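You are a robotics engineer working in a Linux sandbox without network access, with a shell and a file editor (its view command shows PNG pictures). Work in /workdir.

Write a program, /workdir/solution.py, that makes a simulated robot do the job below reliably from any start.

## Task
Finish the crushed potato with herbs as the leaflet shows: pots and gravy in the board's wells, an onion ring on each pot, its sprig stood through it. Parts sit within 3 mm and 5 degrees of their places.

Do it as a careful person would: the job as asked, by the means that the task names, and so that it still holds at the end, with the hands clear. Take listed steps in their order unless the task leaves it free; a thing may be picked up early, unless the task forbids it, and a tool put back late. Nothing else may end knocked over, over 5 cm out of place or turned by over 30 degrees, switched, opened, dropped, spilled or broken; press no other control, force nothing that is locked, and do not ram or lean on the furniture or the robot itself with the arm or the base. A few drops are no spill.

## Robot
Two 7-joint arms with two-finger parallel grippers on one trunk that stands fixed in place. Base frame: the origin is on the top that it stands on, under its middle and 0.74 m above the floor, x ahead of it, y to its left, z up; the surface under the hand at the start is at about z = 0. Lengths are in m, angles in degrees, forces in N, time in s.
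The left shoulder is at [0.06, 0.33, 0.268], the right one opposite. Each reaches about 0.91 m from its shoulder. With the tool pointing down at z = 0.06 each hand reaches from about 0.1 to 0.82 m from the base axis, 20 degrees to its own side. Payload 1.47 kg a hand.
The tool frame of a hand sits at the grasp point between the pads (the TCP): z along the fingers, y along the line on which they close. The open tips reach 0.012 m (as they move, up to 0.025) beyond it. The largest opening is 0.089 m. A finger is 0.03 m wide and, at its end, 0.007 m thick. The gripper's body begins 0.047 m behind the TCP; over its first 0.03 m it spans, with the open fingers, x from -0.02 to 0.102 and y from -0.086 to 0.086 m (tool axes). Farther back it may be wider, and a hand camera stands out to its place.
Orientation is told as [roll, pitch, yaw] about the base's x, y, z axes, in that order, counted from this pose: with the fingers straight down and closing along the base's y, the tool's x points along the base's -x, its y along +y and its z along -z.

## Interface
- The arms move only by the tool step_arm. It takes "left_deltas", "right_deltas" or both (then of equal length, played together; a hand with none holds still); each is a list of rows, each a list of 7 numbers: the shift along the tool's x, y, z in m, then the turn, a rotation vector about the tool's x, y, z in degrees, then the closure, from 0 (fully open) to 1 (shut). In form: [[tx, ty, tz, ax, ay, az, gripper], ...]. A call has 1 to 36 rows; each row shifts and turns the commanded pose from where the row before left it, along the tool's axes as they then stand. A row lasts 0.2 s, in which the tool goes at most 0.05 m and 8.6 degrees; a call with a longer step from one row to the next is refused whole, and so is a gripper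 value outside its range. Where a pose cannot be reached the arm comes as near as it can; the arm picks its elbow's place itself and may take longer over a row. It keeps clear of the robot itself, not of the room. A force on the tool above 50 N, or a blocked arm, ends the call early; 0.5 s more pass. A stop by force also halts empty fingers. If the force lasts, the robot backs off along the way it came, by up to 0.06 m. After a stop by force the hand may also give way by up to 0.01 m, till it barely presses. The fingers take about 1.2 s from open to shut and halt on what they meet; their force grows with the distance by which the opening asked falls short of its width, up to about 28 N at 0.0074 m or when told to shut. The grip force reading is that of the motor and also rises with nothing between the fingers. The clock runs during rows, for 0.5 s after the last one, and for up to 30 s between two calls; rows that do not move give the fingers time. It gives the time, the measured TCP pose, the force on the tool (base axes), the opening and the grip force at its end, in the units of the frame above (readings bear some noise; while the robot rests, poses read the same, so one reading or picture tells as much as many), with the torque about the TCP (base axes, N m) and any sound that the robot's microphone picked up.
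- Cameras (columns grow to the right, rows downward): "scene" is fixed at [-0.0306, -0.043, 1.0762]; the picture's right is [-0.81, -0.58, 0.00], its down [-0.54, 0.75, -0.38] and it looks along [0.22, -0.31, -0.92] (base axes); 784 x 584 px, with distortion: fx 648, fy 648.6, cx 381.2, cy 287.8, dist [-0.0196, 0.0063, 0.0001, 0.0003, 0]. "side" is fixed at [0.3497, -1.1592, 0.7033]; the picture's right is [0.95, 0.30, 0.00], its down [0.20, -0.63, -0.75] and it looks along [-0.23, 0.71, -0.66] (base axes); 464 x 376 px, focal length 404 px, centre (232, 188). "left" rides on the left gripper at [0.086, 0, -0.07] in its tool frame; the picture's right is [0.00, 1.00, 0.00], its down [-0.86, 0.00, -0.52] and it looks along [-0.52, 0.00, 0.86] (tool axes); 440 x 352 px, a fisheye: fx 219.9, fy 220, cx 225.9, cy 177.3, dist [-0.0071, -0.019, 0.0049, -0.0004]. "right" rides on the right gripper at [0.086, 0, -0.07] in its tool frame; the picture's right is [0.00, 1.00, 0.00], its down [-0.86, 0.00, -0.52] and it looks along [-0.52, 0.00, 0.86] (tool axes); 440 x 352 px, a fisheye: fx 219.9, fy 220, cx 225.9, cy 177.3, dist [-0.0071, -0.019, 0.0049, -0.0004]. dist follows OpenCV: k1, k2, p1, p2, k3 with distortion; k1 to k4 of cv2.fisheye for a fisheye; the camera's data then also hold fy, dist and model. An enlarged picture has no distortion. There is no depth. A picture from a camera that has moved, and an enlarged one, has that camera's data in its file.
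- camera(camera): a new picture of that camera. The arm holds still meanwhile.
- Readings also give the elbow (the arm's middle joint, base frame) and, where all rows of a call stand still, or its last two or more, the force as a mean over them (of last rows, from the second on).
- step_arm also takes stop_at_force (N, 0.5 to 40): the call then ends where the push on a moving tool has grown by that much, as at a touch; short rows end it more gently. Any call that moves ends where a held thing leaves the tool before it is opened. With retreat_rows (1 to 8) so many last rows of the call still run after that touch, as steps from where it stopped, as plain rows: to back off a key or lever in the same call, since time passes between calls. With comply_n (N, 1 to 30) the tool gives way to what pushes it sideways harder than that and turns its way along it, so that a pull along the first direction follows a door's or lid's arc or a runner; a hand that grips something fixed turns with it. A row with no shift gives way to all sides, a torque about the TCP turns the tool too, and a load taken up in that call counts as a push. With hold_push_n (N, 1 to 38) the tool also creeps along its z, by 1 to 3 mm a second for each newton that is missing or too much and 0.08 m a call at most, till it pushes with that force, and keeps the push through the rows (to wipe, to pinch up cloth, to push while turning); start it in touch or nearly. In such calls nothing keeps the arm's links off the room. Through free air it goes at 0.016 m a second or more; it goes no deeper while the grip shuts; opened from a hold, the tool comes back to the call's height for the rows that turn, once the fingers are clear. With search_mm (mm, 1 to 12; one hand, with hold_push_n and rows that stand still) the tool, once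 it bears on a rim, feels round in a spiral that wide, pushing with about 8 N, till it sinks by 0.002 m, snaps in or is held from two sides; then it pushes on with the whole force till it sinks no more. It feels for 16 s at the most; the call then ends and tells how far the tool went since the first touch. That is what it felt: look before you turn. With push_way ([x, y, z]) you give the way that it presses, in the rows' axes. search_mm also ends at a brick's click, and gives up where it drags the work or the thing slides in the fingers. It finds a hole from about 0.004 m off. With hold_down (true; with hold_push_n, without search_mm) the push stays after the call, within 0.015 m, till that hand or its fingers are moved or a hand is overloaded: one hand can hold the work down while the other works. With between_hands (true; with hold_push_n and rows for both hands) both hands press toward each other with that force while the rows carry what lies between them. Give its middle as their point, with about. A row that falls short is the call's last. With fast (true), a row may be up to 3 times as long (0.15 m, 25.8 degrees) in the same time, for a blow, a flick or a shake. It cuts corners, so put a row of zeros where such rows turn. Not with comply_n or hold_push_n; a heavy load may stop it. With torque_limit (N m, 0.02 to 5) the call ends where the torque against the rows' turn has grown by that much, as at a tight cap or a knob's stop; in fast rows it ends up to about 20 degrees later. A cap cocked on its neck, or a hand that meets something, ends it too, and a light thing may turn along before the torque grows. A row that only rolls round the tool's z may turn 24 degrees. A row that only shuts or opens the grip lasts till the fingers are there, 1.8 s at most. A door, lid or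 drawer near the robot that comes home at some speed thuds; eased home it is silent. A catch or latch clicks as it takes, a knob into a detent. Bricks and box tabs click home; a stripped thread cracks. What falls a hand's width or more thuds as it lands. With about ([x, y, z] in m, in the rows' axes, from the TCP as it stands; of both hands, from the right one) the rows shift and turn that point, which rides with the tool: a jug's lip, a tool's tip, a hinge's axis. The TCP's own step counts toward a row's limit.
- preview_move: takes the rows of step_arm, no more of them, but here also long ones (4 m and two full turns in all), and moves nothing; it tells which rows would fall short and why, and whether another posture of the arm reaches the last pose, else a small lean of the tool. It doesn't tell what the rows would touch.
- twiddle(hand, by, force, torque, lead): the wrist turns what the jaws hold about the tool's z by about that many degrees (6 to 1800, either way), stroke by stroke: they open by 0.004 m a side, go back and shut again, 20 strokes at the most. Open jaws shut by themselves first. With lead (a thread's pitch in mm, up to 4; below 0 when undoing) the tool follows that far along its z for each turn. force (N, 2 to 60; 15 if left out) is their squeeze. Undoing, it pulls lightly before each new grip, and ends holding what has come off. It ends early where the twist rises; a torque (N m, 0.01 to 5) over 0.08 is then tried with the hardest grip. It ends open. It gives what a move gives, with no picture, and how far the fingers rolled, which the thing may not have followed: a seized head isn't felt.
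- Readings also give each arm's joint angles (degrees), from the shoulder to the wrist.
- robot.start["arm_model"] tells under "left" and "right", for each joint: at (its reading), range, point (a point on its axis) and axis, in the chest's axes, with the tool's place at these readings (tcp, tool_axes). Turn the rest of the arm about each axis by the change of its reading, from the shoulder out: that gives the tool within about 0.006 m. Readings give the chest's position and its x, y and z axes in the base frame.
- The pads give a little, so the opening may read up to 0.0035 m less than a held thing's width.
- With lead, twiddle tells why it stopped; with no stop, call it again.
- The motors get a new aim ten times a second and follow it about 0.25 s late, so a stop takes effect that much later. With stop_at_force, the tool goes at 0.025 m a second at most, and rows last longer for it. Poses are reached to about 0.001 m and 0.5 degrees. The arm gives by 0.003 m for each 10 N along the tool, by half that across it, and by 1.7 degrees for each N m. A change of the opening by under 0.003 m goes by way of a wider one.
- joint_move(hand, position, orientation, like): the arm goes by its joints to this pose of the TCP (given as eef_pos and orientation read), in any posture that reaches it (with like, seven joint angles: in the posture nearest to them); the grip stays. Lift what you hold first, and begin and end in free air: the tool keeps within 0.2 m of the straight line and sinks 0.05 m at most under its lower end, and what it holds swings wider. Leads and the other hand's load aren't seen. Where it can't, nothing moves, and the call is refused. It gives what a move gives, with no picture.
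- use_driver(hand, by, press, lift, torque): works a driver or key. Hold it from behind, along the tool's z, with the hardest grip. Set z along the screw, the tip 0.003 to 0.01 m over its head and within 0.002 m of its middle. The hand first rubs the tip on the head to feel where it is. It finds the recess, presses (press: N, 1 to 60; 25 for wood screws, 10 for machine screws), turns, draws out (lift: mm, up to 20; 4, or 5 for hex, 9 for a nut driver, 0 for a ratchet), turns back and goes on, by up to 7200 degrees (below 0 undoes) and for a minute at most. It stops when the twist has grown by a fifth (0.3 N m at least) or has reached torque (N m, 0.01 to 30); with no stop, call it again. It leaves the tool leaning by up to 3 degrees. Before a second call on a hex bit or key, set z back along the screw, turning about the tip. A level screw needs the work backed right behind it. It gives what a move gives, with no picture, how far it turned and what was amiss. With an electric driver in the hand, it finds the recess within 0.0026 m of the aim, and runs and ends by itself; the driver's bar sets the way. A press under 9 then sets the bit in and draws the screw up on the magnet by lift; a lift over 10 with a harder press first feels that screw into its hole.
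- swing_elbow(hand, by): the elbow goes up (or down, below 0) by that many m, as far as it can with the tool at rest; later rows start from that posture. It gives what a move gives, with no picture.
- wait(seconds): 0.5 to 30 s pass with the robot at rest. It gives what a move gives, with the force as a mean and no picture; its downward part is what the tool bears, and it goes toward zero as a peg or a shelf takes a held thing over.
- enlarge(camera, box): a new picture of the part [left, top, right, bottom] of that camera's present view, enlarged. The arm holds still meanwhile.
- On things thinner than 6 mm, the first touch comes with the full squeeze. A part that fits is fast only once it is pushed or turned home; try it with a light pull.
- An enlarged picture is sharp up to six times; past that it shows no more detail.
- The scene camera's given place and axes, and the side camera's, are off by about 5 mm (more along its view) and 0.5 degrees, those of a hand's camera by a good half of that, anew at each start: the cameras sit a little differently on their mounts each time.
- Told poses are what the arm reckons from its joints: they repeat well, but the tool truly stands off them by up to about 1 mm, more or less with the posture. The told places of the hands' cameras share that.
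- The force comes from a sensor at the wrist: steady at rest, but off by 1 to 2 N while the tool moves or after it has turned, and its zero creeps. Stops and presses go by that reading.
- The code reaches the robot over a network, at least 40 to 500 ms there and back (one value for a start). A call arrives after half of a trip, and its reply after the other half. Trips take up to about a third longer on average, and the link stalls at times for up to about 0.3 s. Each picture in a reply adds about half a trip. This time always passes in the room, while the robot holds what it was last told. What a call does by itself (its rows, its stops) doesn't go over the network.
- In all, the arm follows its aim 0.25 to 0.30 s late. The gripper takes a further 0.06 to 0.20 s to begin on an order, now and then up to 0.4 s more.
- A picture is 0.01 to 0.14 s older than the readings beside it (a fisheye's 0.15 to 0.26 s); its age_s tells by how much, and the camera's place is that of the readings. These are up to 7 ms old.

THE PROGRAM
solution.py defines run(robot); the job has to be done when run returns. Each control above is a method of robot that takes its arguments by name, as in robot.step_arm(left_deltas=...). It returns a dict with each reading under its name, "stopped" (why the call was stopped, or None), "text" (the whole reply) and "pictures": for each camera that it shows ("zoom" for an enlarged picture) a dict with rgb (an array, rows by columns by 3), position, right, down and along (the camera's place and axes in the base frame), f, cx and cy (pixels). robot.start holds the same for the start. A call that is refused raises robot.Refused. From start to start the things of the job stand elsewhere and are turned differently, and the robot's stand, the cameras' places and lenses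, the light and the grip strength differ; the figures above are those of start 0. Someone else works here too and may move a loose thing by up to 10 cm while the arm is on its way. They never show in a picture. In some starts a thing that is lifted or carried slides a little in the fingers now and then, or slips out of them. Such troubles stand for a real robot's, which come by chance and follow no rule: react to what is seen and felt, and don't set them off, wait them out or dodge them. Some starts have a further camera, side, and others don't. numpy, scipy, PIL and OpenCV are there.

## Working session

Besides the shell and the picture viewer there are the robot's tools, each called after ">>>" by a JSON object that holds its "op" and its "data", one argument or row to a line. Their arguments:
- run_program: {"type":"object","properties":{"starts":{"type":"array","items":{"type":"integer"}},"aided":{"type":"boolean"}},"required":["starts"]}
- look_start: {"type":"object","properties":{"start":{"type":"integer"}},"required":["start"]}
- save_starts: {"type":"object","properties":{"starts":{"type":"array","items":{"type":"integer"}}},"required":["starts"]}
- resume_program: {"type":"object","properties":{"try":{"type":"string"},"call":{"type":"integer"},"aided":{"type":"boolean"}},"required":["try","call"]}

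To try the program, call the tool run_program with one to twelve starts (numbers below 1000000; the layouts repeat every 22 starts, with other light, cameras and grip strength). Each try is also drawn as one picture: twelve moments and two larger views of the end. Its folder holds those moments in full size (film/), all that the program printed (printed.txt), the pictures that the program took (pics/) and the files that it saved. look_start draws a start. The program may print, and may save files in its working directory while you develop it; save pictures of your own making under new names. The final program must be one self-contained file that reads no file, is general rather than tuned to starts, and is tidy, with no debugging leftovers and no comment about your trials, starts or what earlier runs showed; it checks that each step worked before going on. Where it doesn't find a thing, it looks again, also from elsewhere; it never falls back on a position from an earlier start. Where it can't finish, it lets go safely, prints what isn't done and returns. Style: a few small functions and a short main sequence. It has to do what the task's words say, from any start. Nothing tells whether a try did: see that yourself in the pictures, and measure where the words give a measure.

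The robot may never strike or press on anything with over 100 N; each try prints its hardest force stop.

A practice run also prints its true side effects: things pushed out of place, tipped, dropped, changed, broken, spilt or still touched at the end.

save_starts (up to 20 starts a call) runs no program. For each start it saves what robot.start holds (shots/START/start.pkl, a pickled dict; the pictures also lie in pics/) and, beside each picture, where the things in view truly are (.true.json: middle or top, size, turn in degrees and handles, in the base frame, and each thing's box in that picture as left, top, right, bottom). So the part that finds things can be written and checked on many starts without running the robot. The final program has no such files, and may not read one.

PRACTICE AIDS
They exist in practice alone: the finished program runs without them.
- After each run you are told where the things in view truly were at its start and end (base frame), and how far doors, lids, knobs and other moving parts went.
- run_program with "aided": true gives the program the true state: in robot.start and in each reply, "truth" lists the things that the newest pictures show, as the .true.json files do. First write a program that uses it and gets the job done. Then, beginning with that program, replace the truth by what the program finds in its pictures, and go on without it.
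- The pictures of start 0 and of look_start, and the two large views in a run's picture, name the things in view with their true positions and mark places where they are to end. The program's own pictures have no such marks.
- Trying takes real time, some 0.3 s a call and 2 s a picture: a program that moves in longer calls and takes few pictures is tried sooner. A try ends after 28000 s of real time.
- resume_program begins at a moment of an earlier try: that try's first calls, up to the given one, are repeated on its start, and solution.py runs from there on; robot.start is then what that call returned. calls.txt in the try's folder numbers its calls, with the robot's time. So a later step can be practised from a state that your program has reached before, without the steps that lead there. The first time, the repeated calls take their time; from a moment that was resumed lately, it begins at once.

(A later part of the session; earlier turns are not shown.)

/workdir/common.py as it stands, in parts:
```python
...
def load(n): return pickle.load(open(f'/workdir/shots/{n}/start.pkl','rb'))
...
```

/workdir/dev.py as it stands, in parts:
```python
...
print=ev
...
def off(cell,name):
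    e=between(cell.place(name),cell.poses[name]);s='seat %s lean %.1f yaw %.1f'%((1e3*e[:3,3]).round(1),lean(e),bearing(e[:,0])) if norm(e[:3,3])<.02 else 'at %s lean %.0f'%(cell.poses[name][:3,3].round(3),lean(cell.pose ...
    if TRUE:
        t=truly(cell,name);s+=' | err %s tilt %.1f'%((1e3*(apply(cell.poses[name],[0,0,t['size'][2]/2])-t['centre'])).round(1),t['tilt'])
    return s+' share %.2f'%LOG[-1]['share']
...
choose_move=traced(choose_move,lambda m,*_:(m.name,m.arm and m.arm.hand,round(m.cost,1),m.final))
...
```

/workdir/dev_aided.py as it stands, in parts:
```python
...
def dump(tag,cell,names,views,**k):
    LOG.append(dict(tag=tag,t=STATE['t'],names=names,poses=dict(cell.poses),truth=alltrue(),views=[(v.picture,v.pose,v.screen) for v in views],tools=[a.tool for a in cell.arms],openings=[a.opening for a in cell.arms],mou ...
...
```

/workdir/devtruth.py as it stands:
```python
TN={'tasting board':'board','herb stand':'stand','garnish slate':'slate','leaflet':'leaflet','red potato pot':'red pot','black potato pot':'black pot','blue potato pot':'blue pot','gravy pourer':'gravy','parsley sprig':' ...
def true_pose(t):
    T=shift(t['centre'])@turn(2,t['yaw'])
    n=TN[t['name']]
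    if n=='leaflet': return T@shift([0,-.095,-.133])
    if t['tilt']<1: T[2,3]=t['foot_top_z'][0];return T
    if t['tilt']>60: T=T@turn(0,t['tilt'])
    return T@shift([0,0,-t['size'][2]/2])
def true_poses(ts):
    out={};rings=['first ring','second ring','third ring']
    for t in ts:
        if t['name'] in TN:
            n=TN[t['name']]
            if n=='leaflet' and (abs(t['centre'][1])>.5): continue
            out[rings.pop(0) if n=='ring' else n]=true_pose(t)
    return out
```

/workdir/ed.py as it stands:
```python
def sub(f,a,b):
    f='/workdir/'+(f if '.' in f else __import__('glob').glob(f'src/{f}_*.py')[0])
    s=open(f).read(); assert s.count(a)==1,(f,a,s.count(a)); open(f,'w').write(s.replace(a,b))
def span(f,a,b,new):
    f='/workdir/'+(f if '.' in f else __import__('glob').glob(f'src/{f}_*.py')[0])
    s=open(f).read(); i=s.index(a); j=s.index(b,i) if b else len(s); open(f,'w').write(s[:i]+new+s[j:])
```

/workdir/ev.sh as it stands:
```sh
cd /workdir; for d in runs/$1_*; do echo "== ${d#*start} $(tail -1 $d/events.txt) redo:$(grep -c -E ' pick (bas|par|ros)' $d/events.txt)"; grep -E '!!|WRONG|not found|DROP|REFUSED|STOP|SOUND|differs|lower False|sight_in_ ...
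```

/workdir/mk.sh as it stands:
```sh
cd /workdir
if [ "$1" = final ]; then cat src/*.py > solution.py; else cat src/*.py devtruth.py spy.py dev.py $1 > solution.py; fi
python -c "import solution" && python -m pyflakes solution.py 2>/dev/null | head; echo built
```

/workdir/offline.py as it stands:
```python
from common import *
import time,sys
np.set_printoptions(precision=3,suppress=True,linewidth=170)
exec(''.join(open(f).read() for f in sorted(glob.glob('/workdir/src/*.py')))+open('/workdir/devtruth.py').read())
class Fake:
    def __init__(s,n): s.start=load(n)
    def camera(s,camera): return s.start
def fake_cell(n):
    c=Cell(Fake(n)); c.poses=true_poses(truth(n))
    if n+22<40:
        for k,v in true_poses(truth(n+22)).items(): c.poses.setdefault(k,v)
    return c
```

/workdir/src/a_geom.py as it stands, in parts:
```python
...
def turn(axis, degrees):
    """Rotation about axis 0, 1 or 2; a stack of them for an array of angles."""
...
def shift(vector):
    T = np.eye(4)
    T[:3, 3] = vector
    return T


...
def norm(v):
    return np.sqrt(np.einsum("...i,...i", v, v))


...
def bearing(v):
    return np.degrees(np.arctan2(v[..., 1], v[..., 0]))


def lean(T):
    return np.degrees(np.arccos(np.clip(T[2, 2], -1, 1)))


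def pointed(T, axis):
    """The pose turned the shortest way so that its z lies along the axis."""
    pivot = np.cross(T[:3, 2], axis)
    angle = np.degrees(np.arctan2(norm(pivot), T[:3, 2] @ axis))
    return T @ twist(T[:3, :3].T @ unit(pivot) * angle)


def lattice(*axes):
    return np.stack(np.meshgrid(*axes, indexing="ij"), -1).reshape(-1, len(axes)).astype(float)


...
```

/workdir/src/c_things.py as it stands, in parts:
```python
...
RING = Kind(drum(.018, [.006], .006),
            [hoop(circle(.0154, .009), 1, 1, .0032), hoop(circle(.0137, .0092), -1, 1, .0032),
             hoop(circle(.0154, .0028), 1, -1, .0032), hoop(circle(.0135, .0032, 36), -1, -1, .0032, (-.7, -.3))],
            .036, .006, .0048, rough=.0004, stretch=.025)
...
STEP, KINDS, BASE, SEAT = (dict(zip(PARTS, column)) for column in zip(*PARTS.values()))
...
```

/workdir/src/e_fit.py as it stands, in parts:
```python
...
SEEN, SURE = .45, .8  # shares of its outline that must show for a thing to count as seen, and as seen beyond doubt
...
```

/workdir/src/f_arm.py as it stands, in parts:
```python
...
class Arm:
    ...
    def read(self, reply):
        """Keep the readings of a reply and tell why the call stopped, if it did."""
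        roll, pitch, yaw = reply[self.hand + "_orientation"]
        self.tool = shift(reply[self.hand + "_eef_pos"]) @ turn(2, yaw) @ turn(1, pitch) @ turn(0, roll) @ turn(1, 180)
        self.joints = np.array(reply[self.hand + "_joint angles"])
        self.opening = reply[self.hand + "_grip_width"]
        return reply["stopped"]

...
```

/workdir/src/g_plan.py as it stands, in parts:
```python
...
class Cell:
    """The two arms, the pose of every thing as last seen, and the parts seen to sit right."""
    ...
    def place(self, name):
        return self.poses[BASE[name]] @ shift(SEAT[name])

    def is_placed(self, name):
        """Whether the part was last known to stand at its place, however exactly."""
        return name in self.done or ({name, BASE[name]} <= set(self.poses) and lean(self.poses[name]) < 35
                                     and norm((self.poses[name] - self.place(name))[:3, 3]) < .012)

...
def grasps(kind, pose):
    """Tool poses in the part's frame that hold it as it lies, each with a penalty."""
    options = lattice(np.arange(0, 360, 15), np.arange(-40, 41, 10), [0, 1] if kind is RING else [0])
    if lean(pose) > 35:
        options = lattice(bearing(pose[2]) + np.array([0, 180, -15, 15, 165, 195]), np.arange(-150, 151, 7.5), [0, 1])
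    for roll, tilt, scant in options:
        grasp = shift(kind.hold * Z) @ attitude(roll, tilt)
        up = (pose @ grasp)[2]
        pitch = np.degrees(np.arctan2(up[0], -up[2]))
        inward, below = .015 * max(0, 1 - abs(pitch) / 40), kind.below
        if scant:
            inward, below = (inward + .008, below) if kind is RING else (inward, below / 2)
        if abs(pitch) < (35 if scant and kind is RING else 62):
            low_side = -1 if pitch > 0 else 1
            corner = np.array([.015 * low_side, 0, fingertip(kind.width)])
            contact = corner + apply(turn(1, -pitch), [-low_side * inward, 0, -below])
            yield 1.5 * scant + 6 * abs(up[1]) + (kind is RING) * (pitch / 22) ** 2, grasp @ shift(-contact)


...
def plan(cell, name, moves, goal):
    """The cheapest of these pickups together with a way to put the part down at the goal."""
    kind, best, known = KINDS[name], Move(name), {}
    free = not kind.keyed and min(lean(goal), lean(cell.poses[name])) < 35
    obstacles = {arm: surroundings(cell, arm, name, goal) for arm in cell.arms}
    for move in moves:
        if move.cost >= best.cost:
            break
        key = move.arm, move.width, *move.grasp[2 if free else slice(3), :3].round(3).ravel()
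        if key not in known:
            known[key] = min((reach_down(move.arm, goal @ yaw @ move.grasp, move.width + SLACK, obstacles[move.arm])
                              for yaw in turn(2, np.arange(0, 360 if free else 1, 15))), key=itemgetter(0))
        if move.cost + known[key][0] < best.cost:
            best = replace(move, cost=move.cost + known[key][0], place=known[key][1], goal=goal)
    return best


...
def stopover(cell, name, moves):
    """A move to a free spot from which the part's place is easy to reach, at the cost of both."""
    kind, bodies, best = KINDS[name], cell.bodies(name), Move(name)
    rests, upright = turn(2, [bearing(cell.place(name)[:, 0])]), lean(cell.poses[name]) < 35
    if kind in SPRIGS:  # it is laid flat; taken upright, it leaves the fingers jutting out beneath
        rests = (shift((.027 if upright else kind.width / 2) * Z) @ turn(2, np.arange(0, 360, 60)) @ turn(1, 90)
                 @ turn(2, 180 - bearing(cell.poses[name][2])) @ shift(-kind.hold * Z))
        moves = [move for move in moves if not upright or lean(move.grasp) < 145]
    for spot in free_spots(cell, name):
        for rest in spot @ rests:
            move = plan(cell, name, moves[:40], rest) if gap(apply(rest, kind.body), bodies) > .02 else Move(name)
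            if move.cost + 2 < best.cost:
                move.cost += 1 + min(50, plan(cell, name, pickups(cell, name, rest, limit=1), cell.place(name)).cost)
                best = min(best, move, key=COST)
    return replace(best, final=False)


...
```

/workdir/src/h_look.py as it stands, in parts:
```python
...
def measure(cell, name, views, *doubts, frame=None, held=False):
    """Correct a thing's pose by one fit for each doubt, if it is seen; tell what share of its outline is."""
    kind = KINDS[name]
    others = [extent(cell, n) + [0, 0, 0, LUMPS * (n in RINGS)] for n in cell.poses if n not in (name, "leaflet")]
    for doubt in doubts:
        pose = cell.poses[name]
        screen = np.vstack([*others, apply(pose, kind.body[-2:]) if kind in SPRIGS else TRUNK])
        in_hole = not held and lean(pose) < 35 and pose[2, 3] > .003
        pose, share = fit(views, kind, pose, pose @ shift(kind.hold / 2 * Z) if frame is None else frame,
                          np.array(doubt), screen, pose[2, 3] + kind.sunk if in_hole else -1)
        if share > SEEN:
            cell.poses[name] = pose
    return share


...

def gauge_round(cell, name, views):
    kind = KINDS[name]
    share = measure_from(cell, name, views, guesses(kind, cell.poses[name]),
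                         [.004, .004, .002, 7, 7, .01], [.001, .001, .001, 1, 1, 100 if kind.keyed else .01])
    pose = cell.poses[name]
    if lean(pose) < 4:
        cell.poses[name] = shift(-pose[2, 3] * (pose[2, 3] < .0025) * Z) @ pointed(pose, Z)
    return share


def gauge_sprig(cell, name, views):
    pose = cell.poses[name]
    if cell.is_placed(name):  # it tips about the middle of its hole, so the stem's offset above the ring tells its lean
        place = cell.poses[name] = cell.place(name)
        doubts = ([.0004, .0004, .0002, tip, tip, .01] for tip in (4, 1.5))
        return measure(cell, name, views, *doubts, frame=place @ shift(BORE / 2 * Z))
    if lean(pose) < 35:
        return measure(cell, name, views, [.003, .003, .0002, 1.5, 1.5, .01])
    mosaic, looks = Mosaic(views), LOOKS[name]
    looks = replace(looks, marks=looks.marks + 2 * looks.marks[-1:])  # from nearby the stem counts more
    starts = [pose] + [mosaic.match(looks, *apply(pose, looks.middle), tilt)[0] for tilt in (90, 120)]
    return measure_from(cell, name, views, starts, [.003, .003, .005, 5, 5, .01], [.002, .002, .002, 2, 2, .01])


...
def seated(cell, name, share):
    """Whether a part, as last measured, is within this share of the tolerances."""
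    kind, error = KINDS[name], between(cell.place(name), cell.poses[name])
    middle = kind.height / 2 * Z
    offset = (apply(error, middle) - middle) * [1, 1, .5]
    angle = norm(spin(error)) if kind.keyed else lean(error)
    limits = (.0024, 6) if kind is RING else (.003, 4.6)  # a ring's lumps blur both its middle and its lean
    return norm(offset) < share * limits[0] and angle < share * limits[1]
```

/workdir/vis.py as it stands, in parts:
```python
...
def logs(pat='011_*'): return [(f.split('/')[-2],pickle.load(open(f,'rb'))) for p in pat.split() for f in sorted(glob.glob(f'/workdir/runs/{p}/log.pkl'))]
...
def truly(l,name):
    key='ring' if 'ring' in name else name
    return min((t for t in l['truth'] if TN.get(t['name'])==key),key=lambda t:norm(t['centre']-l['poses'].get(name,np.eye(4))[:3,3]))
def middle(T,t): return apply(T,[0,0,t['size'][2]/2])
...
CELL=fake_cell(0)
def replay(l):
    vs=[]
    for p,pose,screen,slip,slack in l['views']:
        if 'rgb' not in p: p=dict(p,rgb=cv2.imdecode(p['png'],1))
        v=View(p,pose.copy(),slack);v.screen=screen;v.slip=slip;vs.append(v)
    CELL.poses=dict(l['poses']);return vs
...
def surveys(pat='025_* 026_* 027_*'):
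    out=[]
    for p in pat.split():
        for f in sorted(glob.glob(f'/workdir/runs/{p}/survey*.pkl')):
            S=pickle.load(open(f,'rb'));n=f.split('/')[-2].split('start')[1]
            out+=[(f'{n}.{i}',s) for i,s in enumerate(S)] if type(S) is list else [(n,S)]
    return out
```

View /workdir/v1.png

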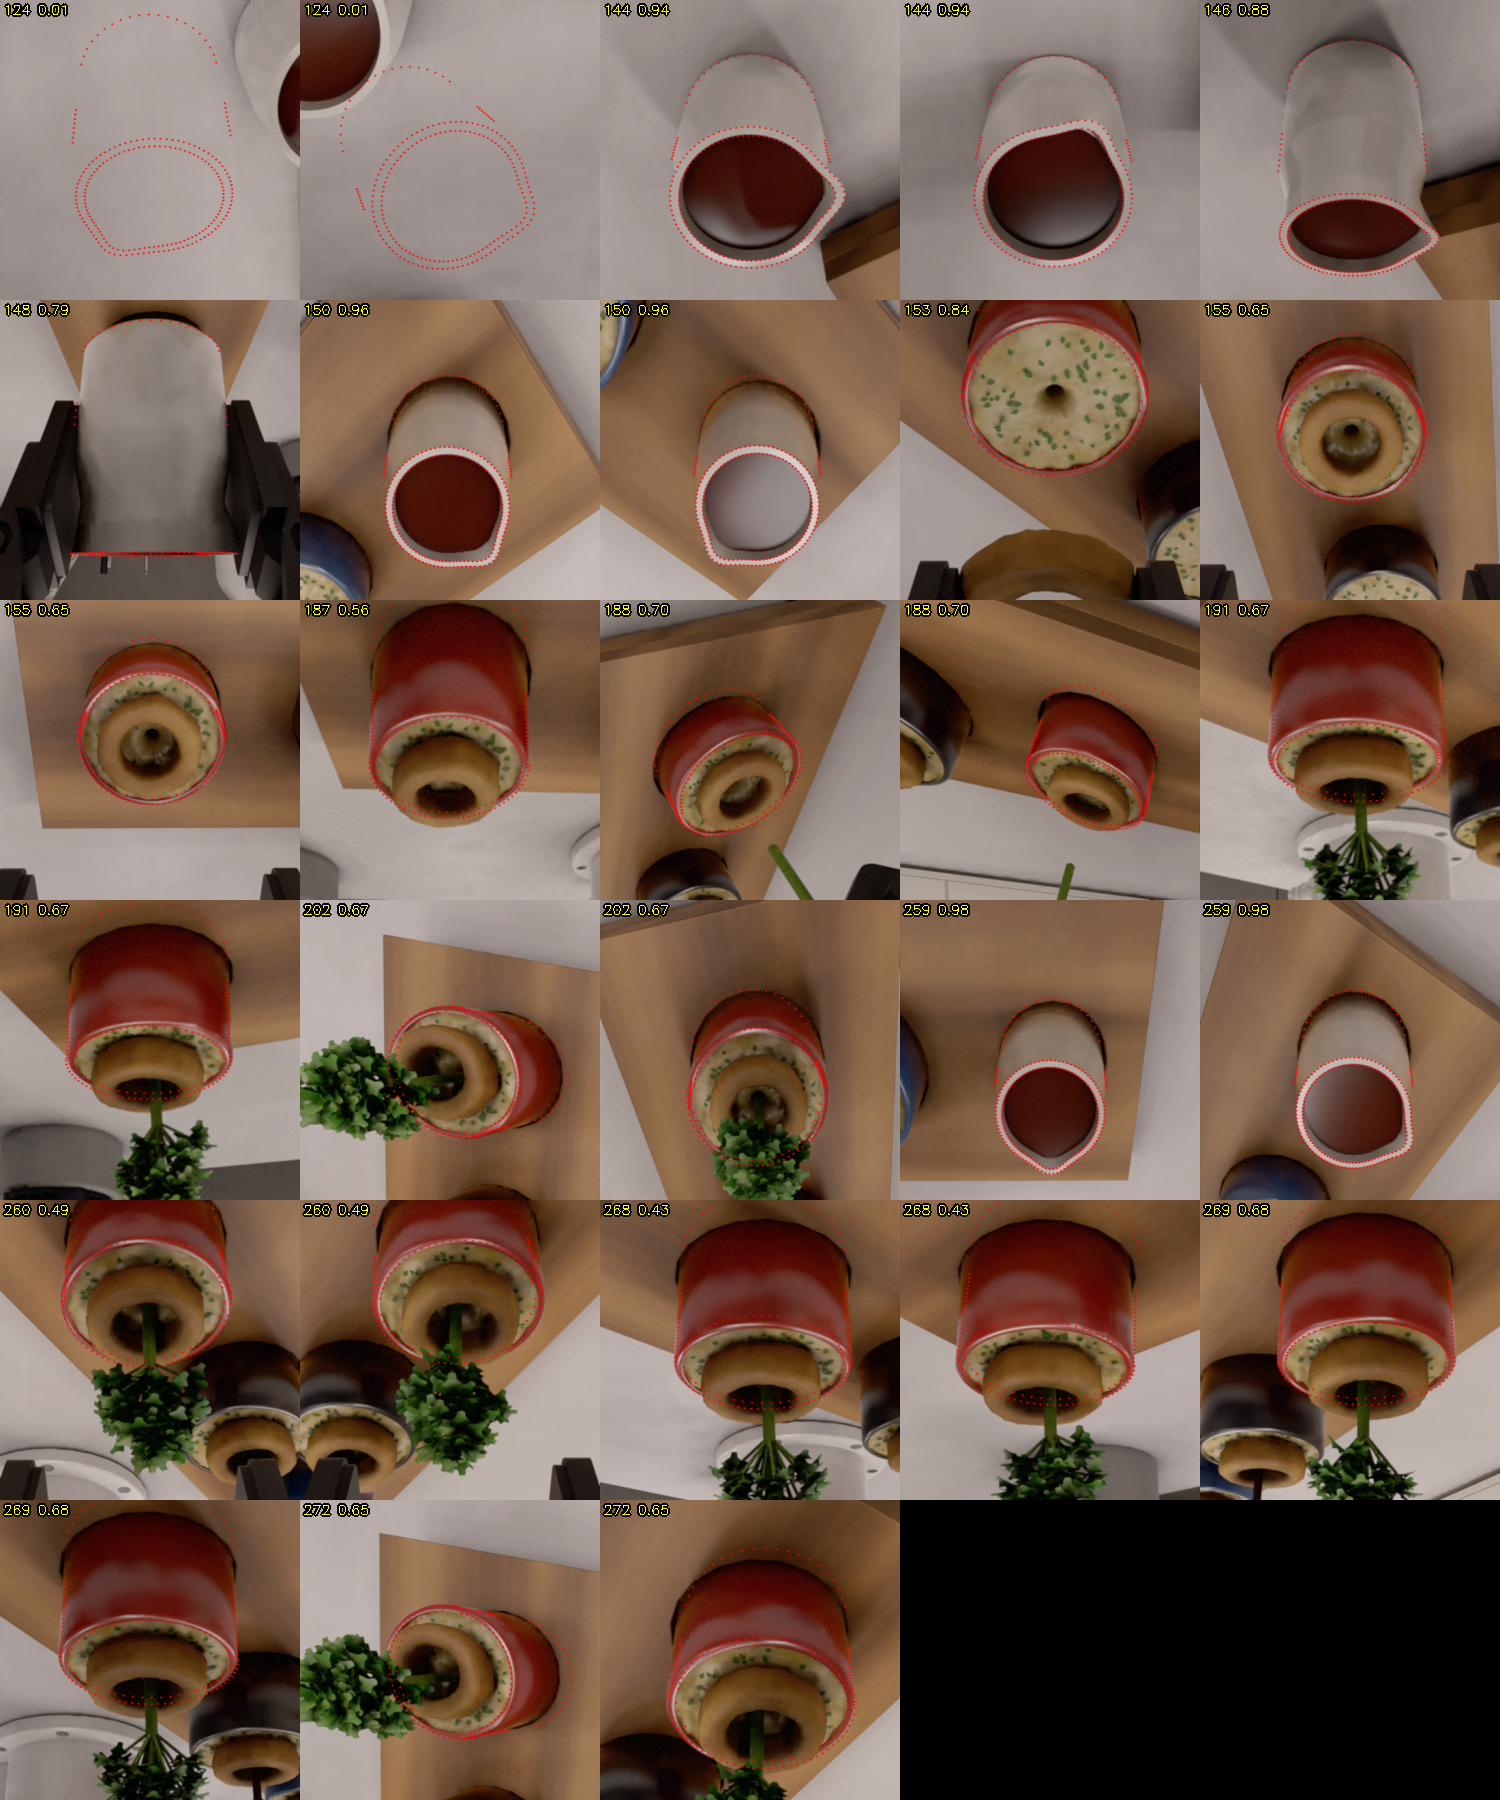

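```bash
cd /workdir && cat > t6.py <<'EOF'
exec(open('vis.py').read())
R=[]
for n,L in logs(sys.argv[1]):
  last=None
  for i,l in enumerate(L):
    if l['tag']=='gauge_round' and (l['t'],l['name'])!=last:
        last=l['t'],l['name'];name=l['name'];kind=KINDS[name];most=0
        for m in L[i:]:
            if (m['t'],m['name'])==last and m['share']>most+.04: most,b=m['share'],m
        if most<=SEEN: continue
        t=truly(l,name);vs=replay(l);T=b['after'];CELL.poses[name]=T
        if t['tilt']>1 or lean(T)>6: print(n,i,name,'true',t['tilt'],'fit %.1f'%lean(T),round(most,2))
        if not CELL.is_placed(name) or t['tilt']>1: continue
        P=CELL.place(name);tb=truly(l,BASE[name]);rel=np.subtract(t['centre'],tb['centre'])+middle(CELL.poses[BASE[name]],tb)
        A=pointed(T,Z) if lean(T)<4 else T
        CELL.poses[name]=pointed(T@shift(kind.height*Z),Z)@shift(-kind.height*Z)
        s=measure(CELL,name,vs,[.001,.001,.001,.01,.01,1]);B=CELL.poses[name]
        R.append((['pot','gravy','ring'].index(name.split()[-1]),lean(T),most,s,*(1e3*(middle(A,t)-rel))[:2],1e3*(A-P)[2,3],*(1e3*(middle(B,t)-rel))[:2],1e3*(B-P)[2,3]))
pickle.dump(R,open(sys.argv[2],'wb'))
EOF
(OMP_NUM_THREADS=1 python t6.py '040_*' r1.pkl > o1.txt & OMP_NUM_THREADS=1 python t6.py '041_*' r2.pkl > o2.txt; wait); cat o1.txt o2.txt
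python - <<'EOF'
import pickle,numpy as np
np.set_printoptions(precision=2,suppress=True,linewidth=160)
R=np.array(pickle.load(open('/workdir/r1.pkl','rb'))+pickle.load(open('/workdir/r2.pkl','rb')))
for k in range(3):
    r=R[R[:,0]==k];print(k,len(r),'lean',np.percentile(r[:,1],[50,90,99,100]),'share',np.percentile(r[:,2],[0,10,50]),np.percentile(r[:,3],[0,10,50]))
    print('  mean',r[:,4:].mean(0),'sd',r[:,4:].std(0),'max',abs(r[:,4:]).max(0))
EOF
```

```text
040_start122 109 first ring true 18 fit 17.8 0.96
040_start124 103 red pot true 90 fit 91.9 0.73
040_start126 117 second ring true 18 fit 17.3 0.96
041_start128 127 first ring true 17 fit 16.0 0.96
041_start130 125 second ring true 16 fit 14.8 0.95
041_start131 104 third ring true 13 fit 12.1 0.98
0 104 lean [0.8  2.71 4.27 5.85] share [0.62 0.65 0.71] [0.55 0.64 0.71]
  mean [-0.11 -0.37  0.21  0.03 -0.16  0.19] sd [0.91 0.81 0.59 0.53 0.46 0.56] max [3.4  2.65 2.31 1.79 1.19 2.83]
1 36 lean [0.28 0.52 0.57 0.58] share [0.93 0.96 0.97] [0.93 0.95 0.97]
  mean [ 0.24 -0.08  0.44  0.18 -0.02  0.34] sd [0.44 0.48 0.47 0.37 0.45 0.45] max [1.21 1.2  1.23 0.99 1.07 1.08]
2 99 lean [1.05 2.14 2.88 5.48] share [0.8  0.85 0.91] [0.68 0.83 0.9 ]
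  mean [-0.06  0.02 -0.21 -0.02  0.07 -0.22] sd [0.48 0.47 0.5  0.43 0.44 0.5 ] max [1.21 1.38 1.29 0.97 1.3  1.35]
```

```bash
cd /workdir && grep -n "def gauge_round" -A 12 src/h_look.py && cat > /tmp/e.py <<'EOF'
import sys;sys.path.insert(0,'/workdir')
from ed import *
span('h','''    pose = cell.poses[name]
    if lean(pose) < 4:''','def gauge_sprig','''    if lean(cell.poses[name]) < 7:  # nothing here props a part up so slightly: it stands flat
        cell.poses[name] = pointed(cell.poses[name] @ shift(kind.height * Z), Z) @ shift(-kind.height * Z)
        measure(cell, name, views, [.001, .001, .001, .01, .01, 1])
        cell.poses[name][2, 3] *= cell.poses[name][2, 3] > .0025
    return share


''')
sub('h','for tilt in (90, 120)]','for tilt in range(60, 181, 30)]')
span('h','    limits = (.0024, 6)',None,'''    limit = .0024 if kind is RING else .003  # a ring's lumps blur its middle
    return norm(offset) < share * limit and angle < share * 4.6

''')
sub('a','def pointed','''def stands(T):
    """Whether a thing is on its foot or on its head."""
    return not 35 < lean(T) < 145


def pointed''')
sub('g','''        options = lattice(bearing(pose[2]) + np.array([0, 180, -15, 15, 165, 195]), np.arange(-150, 151, 7.5), [0, 1])
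''','''        rolls = np.arange(0, 360, 30) if stands(pose) else bearing(pose[2]) + np.array([0, 180, -15, 15, 165, 195])
        options = lattice(rolls, np.arange(-150, 151, 7.5), [0, 1])
''')
sub('g','free = not kind.keyed and min(lean(goal), lean(cell.poses[name])) < 35','free = not kind.keyed and (stands(goal) or stands(cell.poses[name]))')
sub('g','turn(2, [bearing(cell.place(name)[:, 0])]), lean(cell.poses[name]) < 35','turn(2, [bearing(cell.place(name)[:, 0])]), stands(cell.poses[name])')
EOF
python /tmp/e.py && tail -c 300 src/h_look.py && cat > t7.py <<'EOF'
exec(open('vis.py').read())
(n,L),=logs('041_start130');S=[s for _,s in surveys('041_start130')];last=None;k=1
for i,l in enumerate(L):
    if l['tag']=='gauge_sprig' and l['name']=='parsley' and l['t']>800 and l['t']!=last:
        last=l['t'];k+=1;name='parsley';t=truly(l,name);vs=replay(l);t0=time.time()
        s=gauge_sprig(CELL,name,vs);T=CELL.poses[name]
        print(i,'%.2f'%s,(1e3*(middle(T,t)-t['centre'])).round(1),'lean %.0f'%lean(T),'%.1fs'%(time.time()-t0),flush=True)
        if k<4:
            t0=time.time();m=choose_move(CELL,name);print('  ',m.arm and m.arm.hand,m.cost,m.final,m.width,m.arm and (lean(m.grasp),m.goal[:3,3]),'%.1fs'%(time.time()-t0))
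EOF
python t7.py; grep -n -E "^ *[0-9]+.* (77[0-9]|96[0-9])\.[0-9]" runs/041_start130/calls.txt | cut -c1-110 | head -20; cat seed.py
```

```text
94:def gauge_round(cell, name, views):
95-    kind = KINDS[name]
96-    share = measure_from(cell, name, views, guesses(kind, cell.poses[name]),
97-                         [.004, .004, .002, 7, 7, .01], [.001, .001, .001, 1, 1, 100 if kind.keyed else .01])
98-    pose = cell.poses[name]
99-    if lean(pose) < 4:
100-        cell.poses[name] = shift(-pose[2, 3] * (pose[2, 3] < .0025) * Z) @ pointed(pose, Z)
101-    return share
102-
103-
104-def gauge_sprig(cell, name, views):
105-    pose = cell.poses[name]
106-    if cell.is_placed(name):  # it tips about the middle of its hole, so the stem's offset above the ring tells its lean
me])
    middle = kind.height / 2 * Z
    offset = (apply(error, middle) - middle) * [1, 1, .5]
    angle = norm(spin(error)) if kind.keyed else lean(error)
    limit = .0024 if kind is RING else .003  # a ring's lumps blur its middle
    return norm(offset) < share * limit and angle < share * 4.6

179 0.72 [-0.4  0.5 -0.9] lean 180 8.8s
   right 14.141140091949952 False 0.0035 (np.float64(52.5), array([ 0.437, -0.725,  0.027])) 58.9s
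182 0.80 [ 5.2  0.9 -0.7] lean 171 6.6s
   right 8.161757811815608 False 0.034 (np.float64(37.50000000000001), array([ 0.315, -0.07 ,  0.027])) 45.7s
185 0.66 [ 3.4  2.2 -1.2] lean 175 6.8s
188 0.63 [-1.3  1.  -0.7] lean 178 8.2s
192 0.86 [ 0.1  1.2 -2.6] lean 180 6.6s
195 0.81 [ 0.3  1.6 -0.8] lean 180 5.9s
395:395 771.0 s step_arm
396:396 772.8 s joint_move
397:397 774.3 s joint_move
398:398 775.8 s step_arm
399:399 777.3 s step_arm
400:400 779.6 s joint_move
505:505 960.5 s joint_move
506:506 960.6 s enlarge
507:507 966.9 s joint_move
508:508 967.0 s enlarge
509:509 969.0 s joint_move
510:510 969.2 s enlarge

SEED={'board': [[0.15057836759874393, 0.9885980756529907, 5.147827649611043e-06, 0.24924521726015636], [-0.9885979887013429, 0.15057835653476245, -0.00041866328850267254, -0.3234936072498166], [-0.00041466487278749795, 5.7952502495667875e-05, 0.9999999123472711, 0.00015586287260865514], [0.0, 0.0, 0.0, 1.0]], 'red pot': [[0.15288507056527245, 0.988243975543616, 7.852111019033119e-13, 0.2279712452832625], [-0.9882439755436161, 0.15288507056527245, 6.1994023892053e-13, -0.20053868913200262], [4.926114592352235e-13, -8.707739344425605e-13, 0.9999999999999996, 0.01768322387789749], [0.0, 0.0, 0.0, 1.0]], 'black pot': [[0.15156707362879018, 0.9884469749013367, -6.119671431060327e-14, 0.24432732583698438], [-0.9884469749013373, 0.15156707362879018, -9.98128270970547e-13, -0.2869928289970122], [-9.77321492937412e-13, 2.1177288425009844e-13, 0.9999999999999997, 0.017657096173291788], [0.0, 0.0, 0.0, 1.0]], 'blue pot': [[0.1522730437880917, 0.988338464361025, -1.6819247172067442e-13, 0.2569799948345498], [-0.9883384643610248, 0.15227304378809184, 9.857686820087393e-13, -0.3775192576187682], [9.998839328860413e-13, 1.6124473659829547e-14, 0.9999999999999997, 0.018400156500737633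], [0.0, 0.0, 0.0, 1.0]], 'gravy': [[0.1521233861899168, 0.9883615104677607, 0.0, 0.27158250541569445], [-0.9883615104677607, 0.1521233861899168, 0.0, -0.46022378929761354], [0.0, 0.0, 1.0, 0.017999999999999995], [0.0, 0.0, 0.0, 1.0]], 'first ring': [[0.1521233861899168, 0.9883615104677607, 0.0, 0.23126980807536648], [-0.9883615104677607, 0.1521233861899168, 0.0, -0.19830798902365693], [0.0, 0.0, 1.0, 0.063], [0.0, 0.0, 0.0, 1.0]], 'second ring': [[0.1521233861899168, 0.9883615104677607, 0.0, 0.244960912832459], [-0.9883615104677607, 0.1521233861899168, 0.0, -0.2872605249657554], [0.0, 0.0, 1.0, 0.063], [0.0, 0.0, 0.0, 1.0]], 'third ring': [[0.1521233861899168, 0.9883615104677607, 0.0, 0.2586520175895515], [-0.9883615104677607, 0.1521233861899168, 0.0, -0.3762130609078539], [0.0, 0.0, 1.0, 0.063], [0.0, 0.0, 0.0, 1.0]], 'leaflet': [[-0.0109080914941823, 0.9999405050001497, 0.0, 0.48059557670552405], [-0.9999405050001497, -0.0109080914941823, 0.0, -0.3370025898234952], [0.0, 0.0, 1.0, 0.0], [0.0, 0.0, 0.0, 1.0]], 'stand': [[6.123233995736766e-17, 1.0, 0.0, 0.358], [-1.0, 6.123233995736766e-17, 0.0, -0.6502604166666666], [0.0, 0.0, 1.0, 0.0], [0.0, 0.0, 0.0, 1.0]], 'slate': [[-0.14133319782356749, 0.9899620837148079, 0.0, 0.25917843258493584], [-0.9899620837148079, -0.14133319782356749, 0.0, -0.6471160115771967], [0.0, 0.0, 1.0, 0.0], [0.0, 0.0, 0.0, 1.0]], 'parsley': [[0.1524415407232173, 0.9882167235232033, 0.013758052587360077, 0.23050893804576464], [-0.9874236081338522, 0.15287995330428275, -0.040278256883890355, -0.19919741218271925], [-0.041906977484137485, -0.00744494638968059, 0.9990937783868932, 0.03813234880733664], [0.0, 0.0, 0.0, 1.0]], 'rosemary': [[0.15292581650174641, 0.9873406857875243, -0.042095900464228016, 0.2568974348101734], [-0.987794594505009, 0.15144308890755234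, -0.03642567623014434, -0.376662973177746], [-0.029589418952697507, 0.04715252920850841, 0.9984493503805195, 0.03835239415957941], [0.0, 0.0, 0.0, 1.0]], 'basil': [[0.15204294514542027, 0.9882538222911926, -0.015405374333444417, 0.24454634958853852], [-0.9863748373108974, 0.150726169384554, -0.0659264907496181, -0.28702762880341687], [-0.06283011341233985, 0.025219131418538942, 0.9977055538880628, 0.03809147305702596], [0.0, 0.0, 0.0, 1.0]]}
_init=Cell.__init__
def init(s,r):
    _init(s,r);s.poses={k:np.array(v) for k,v in SEED.items()};s.done=set(PARTS)-{'second ring'}
Cell.__init__=init
```

```bash
cd /workdir && grep -c "def stands" src/a_geom.py && cat > mkseed.py <<'EOF'
"""mkseed.py RUN INDEX: seed the memory as it was before that survey"""
import pickle,sys
s=pickle.load(open(f'/workdir/runs/{sys.argv[1]}/surveys.pkl','rb'))[int(sys.argv[2])]
open('/workdir/seed.py','w').write(f'''
SEED={ {k:v.tolist() for k,v in s['before'].items()} }
_init=Cell.__init__
def init(s,r):
    _init(s,r);s.poses={{k:np.array(v) for k,v in SEED.items()}};s.done=set({sorted(s['done'])})
Cell.__init__=init
''');print(sorted(s['done']))
EOF
python mkseed.py 041_start130 2 && bash mk.sh seed.py
```

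```text
1
['basil', 'black pot', 'blue pot', 'first ring', 'gravy', 'red pot', 'second ring', 'third ring']
built
```

>>> {"op": "resume_program", "data": {
  "try": "041_start130",
  "call": 510,
  "aided": true
}}

```text
start 130: the program ran to its end; ended at 1430 s after 231 calls; force stops 0; side effects: none; picture: runs/042_start130/film.png
truly, at the start (base frame, m): tasting board middle [0.249, -0.322, 0.015], turned -81.0 degrees; red potato pot middle [0.064, -0.116, 0.023], turned 84.0 degrees; onion ring middle [0.216, -0.635, 0.011], turned 12.0 degrees; parsley sprig middle [0.461, -0.728, 0.017], turned -90.0 degrees; black potato pot middle [0.12, -0.017, 0.023], turned -74.0 degrees; onion ring middle [0.4, -0.409, 0.006], turned 24.0 degrees; purple basil sprig middle [0.157, -0.604, 0.016], turned -4.0 degrees; blue potato pot middle [0.399, -0.27, 0.023], turned 82.0 degrees; onion ring middle [0.474, -0.641, 0.006], turned -101.0 degrees; rosemary sprig middle [0.358, -0.593, 0.058], turned -90.0 degrees; gravy pourer middle [0.398, -0.025, 0.03], turned -98.0 degrees; garnish slate middle [0.258, -0.647, 0.003], turned -98.0 degrees; herb stand middle [0.357, -0.65, 0.014], turned -90.0 degrees; leaflet middle [0.574, -0.341, 0.133], turned -91.0 degrees
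truly, at the end (base frame, m): tasting board middle [0.249, -0.322, 0.015], turned -81.0 degrees; red potato pot middle [0.232, -0.198, 0.041], turned 106.0 degrees; onion ring middle [0.244, -0.286, 0.069], turned 46.0 degrees; parsley sprig middle [0.232, -0.2, 0.079], turned 175.0 degrees; black potato pot middle [0.244, -0.287, 0.041], turned -88.0 degrees; onion ring middle [0.232, -0.197, 0.069], turned 120.0 degrees; purple basil sprig middle [0.244, -0.289, 0.081], turned -125.0 degrees; blue potato pot middle [0.257, -0.375, 0.041], turned 126.0 degrees; onion ring middle [0.256, -0.375, 0.069], turned -63.0 degrees; rosemary sprig middle [0.257, -0.378, 0.09], turned 172.0 degrees; gravy pourer middle [0.27, -0.461, 0.048], turned -81.0 degrees; garnish slate middle [0.257, -0.649, 0.003], turned -98.0 degrees; steel cross middle [0.274, 0.575, 0.009], turned -82.0 degrees
```

```bash
cd /workdir && cut -c1-150 runs/042_*/events.txt | head -50; python judge.py 042
```

```text
 1009 find_all [] WRONG [parsley off 21 tilt 180 z 41] cpu 10
 1009 choose_move parsley None inf True cpu 2
 1009 choose_move rosemary right 0.5 True cpu 1
 1030 inspect right rosemary seat [-0.3 0.6 0. ] lean 4.5 yaw 0.0 | err [-0.7 0.3 -0.5] tilt 2.0 share 0.89 cpu 2
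 1030 choose_move rosemary right 0.5 True cpu 1
 1044 pick rosemary 0.022 cpu 0
 1061 sight_in_hand True at [ 0.257 -0.375 0.109] lean 3 | err [1. 0.9 0.4] tilt 3.0 share 0.98 cpu 4
 1069 lower True -0.0 cpu 0
 1075 put cpu 4
 1092 inspect right rosemary seat [-0.5 0.2 0. ] lean 3.1 yaw 0.0 | err [-0.8 -0.1 -0.3] tilt 2.0 share 0.79 cpu 3
 1092 choose_move parsley None inf True cpu 2
 1103 inspect right parsley at [ 0.4 -0.627 0.081] lean 179 | err [ 0.3 1. -1.1] tilt 180.0 share 0.78 cpu 6
 1103 choose_move parsley right 14.1 False cpu 23
 1145 pick parsley 0.0035 cpu 1
 1162 lower True -5.0 cpu 0
 1165 put cpu 1
 1172 inspect right parsley at [ 0.313 -0.071 0.018] lean 90 | err [1.3 0.7 0.3] tilt 90.0 share 0.26 cpu 6
 1172 choose_move parsley left 2.7 True cpu 3
 1202 pick parsley 0.0347 cpu 1
 1219 sight_in_hand True at [ 0.232 -0.198 0.107] lean 1 | err [ 0.5 -0.6 0.2] tilt 1.0 share 0.98 cpu 4
 1227 lower True 0.3 cpu 0
 1232 put cpu 4
 1243 inspect left parsley seat [-0.1 0.8 0. ] lean 4.8 yaw -0.0 | err [ 0.5 -0.8 -0.2] tilt 3.0 share 0.80 cpu 3
 1243 choose_move parsley right 0.5 True cpu 1
 1269 pick parsley 0.0343 cpu 1
 1285 sight_in_hand True at [ 0.23 -0.199 0.107] lean 2 | err [-1. -0.4 -1.2] tilt 2.0 share 0.97 cpu 4
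 1293 lower True -0.9 cpu 0
 1298 put cpu 5
 1310 inspect right parsley seat [-0.6 0.1 0. ] lean 3.8 yaw 0.0 | err [-0.1 -0.3 -0.1] tilt 4.0 share 0.68 cpu 2
 1320 inspect right red pot seat [-0.6 1.7 -1.2] lean 0.1 yaw -0.2 | err [ 0. 0.2 -2. ] tilt 0.0 share 0.53 cpu 14
 1342 inspect right black pot seat [-0.1 0.5 0.2] lean 0.1 yaw -0.7 | err [-0.6 0.1 -0.7] tilt 0.0 share 0.69 cpu 14
 1360 inspect right blue pot seat [-1. -0.4 0. ] lean 0.1 yaw 0.4 | err [-0.2 0.3 -1. ] tilt 0.0 share 0.76 cpu 14
 1379 inspect right gravy seat [ 0.2 -0.3 0.4] lean 0.1 yaw -0.1 | err [ 0. 0.4 -0.7] tilt 0.0 share 0.96 cpu 2
 1387 inspect right first ring seat [0. 1.5 1.1] lean 0.0 yaw -0.3 | err [ 0.8 0.4 -0.2] tilt 0.0 share 0.84 cpu 3
 1394 inspect right second ring seat [-1. -0.1 -0.3] lean 0.0 yaw -0.0 | err [ 0.2 0.1 -0.4] tilt 0.0 share 0.82 cpu 3
 1403 inspect right third ring seat [-0.5 -0.4 -0.3] lean 0.0 yaw -1.3 | err [ 0.5 0.5 -0.7] tilt 0.0 share 0.84 cpu 3
 1410 inspect right basil seat [-0.4 0.3 0. ] lean 3.6 yaw 0.1 | err [-0.4 0. -0. ] tilt 2.0 share 0.86 cpu 1
 1417 inspect right parsley seat [-0.7 0.1 0. ] lean 4.2 yaw 0.0 | err [-0.1 0.2 -1. ] tilt 4.0 share 0.65 cpu 2
 1426 inspect right rosemary seat [-0.6 0.2 0. ] lean 3.9 yaw 0.0 | err [-0.4 0. -0.6] tilt 2.0 share 0.85 cpu 2
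 1430 All parts sit in their places.
042_start130 ok ring 1.0 sprig 2.0/4 | ring 1.0 sprig 2.0/2 | ring 1.0 sprig 3.0/2 | yaw 0
```

```bash
cd /workdir && bash mk.sh && sed -i "s/grep -E '!!|/grep -E '!!|has shifted|/" ev.sh && awk 'length>120{print FILENAME": "FNR}' src/*.py
```

```text
built
src/i_survey.py: 57
```

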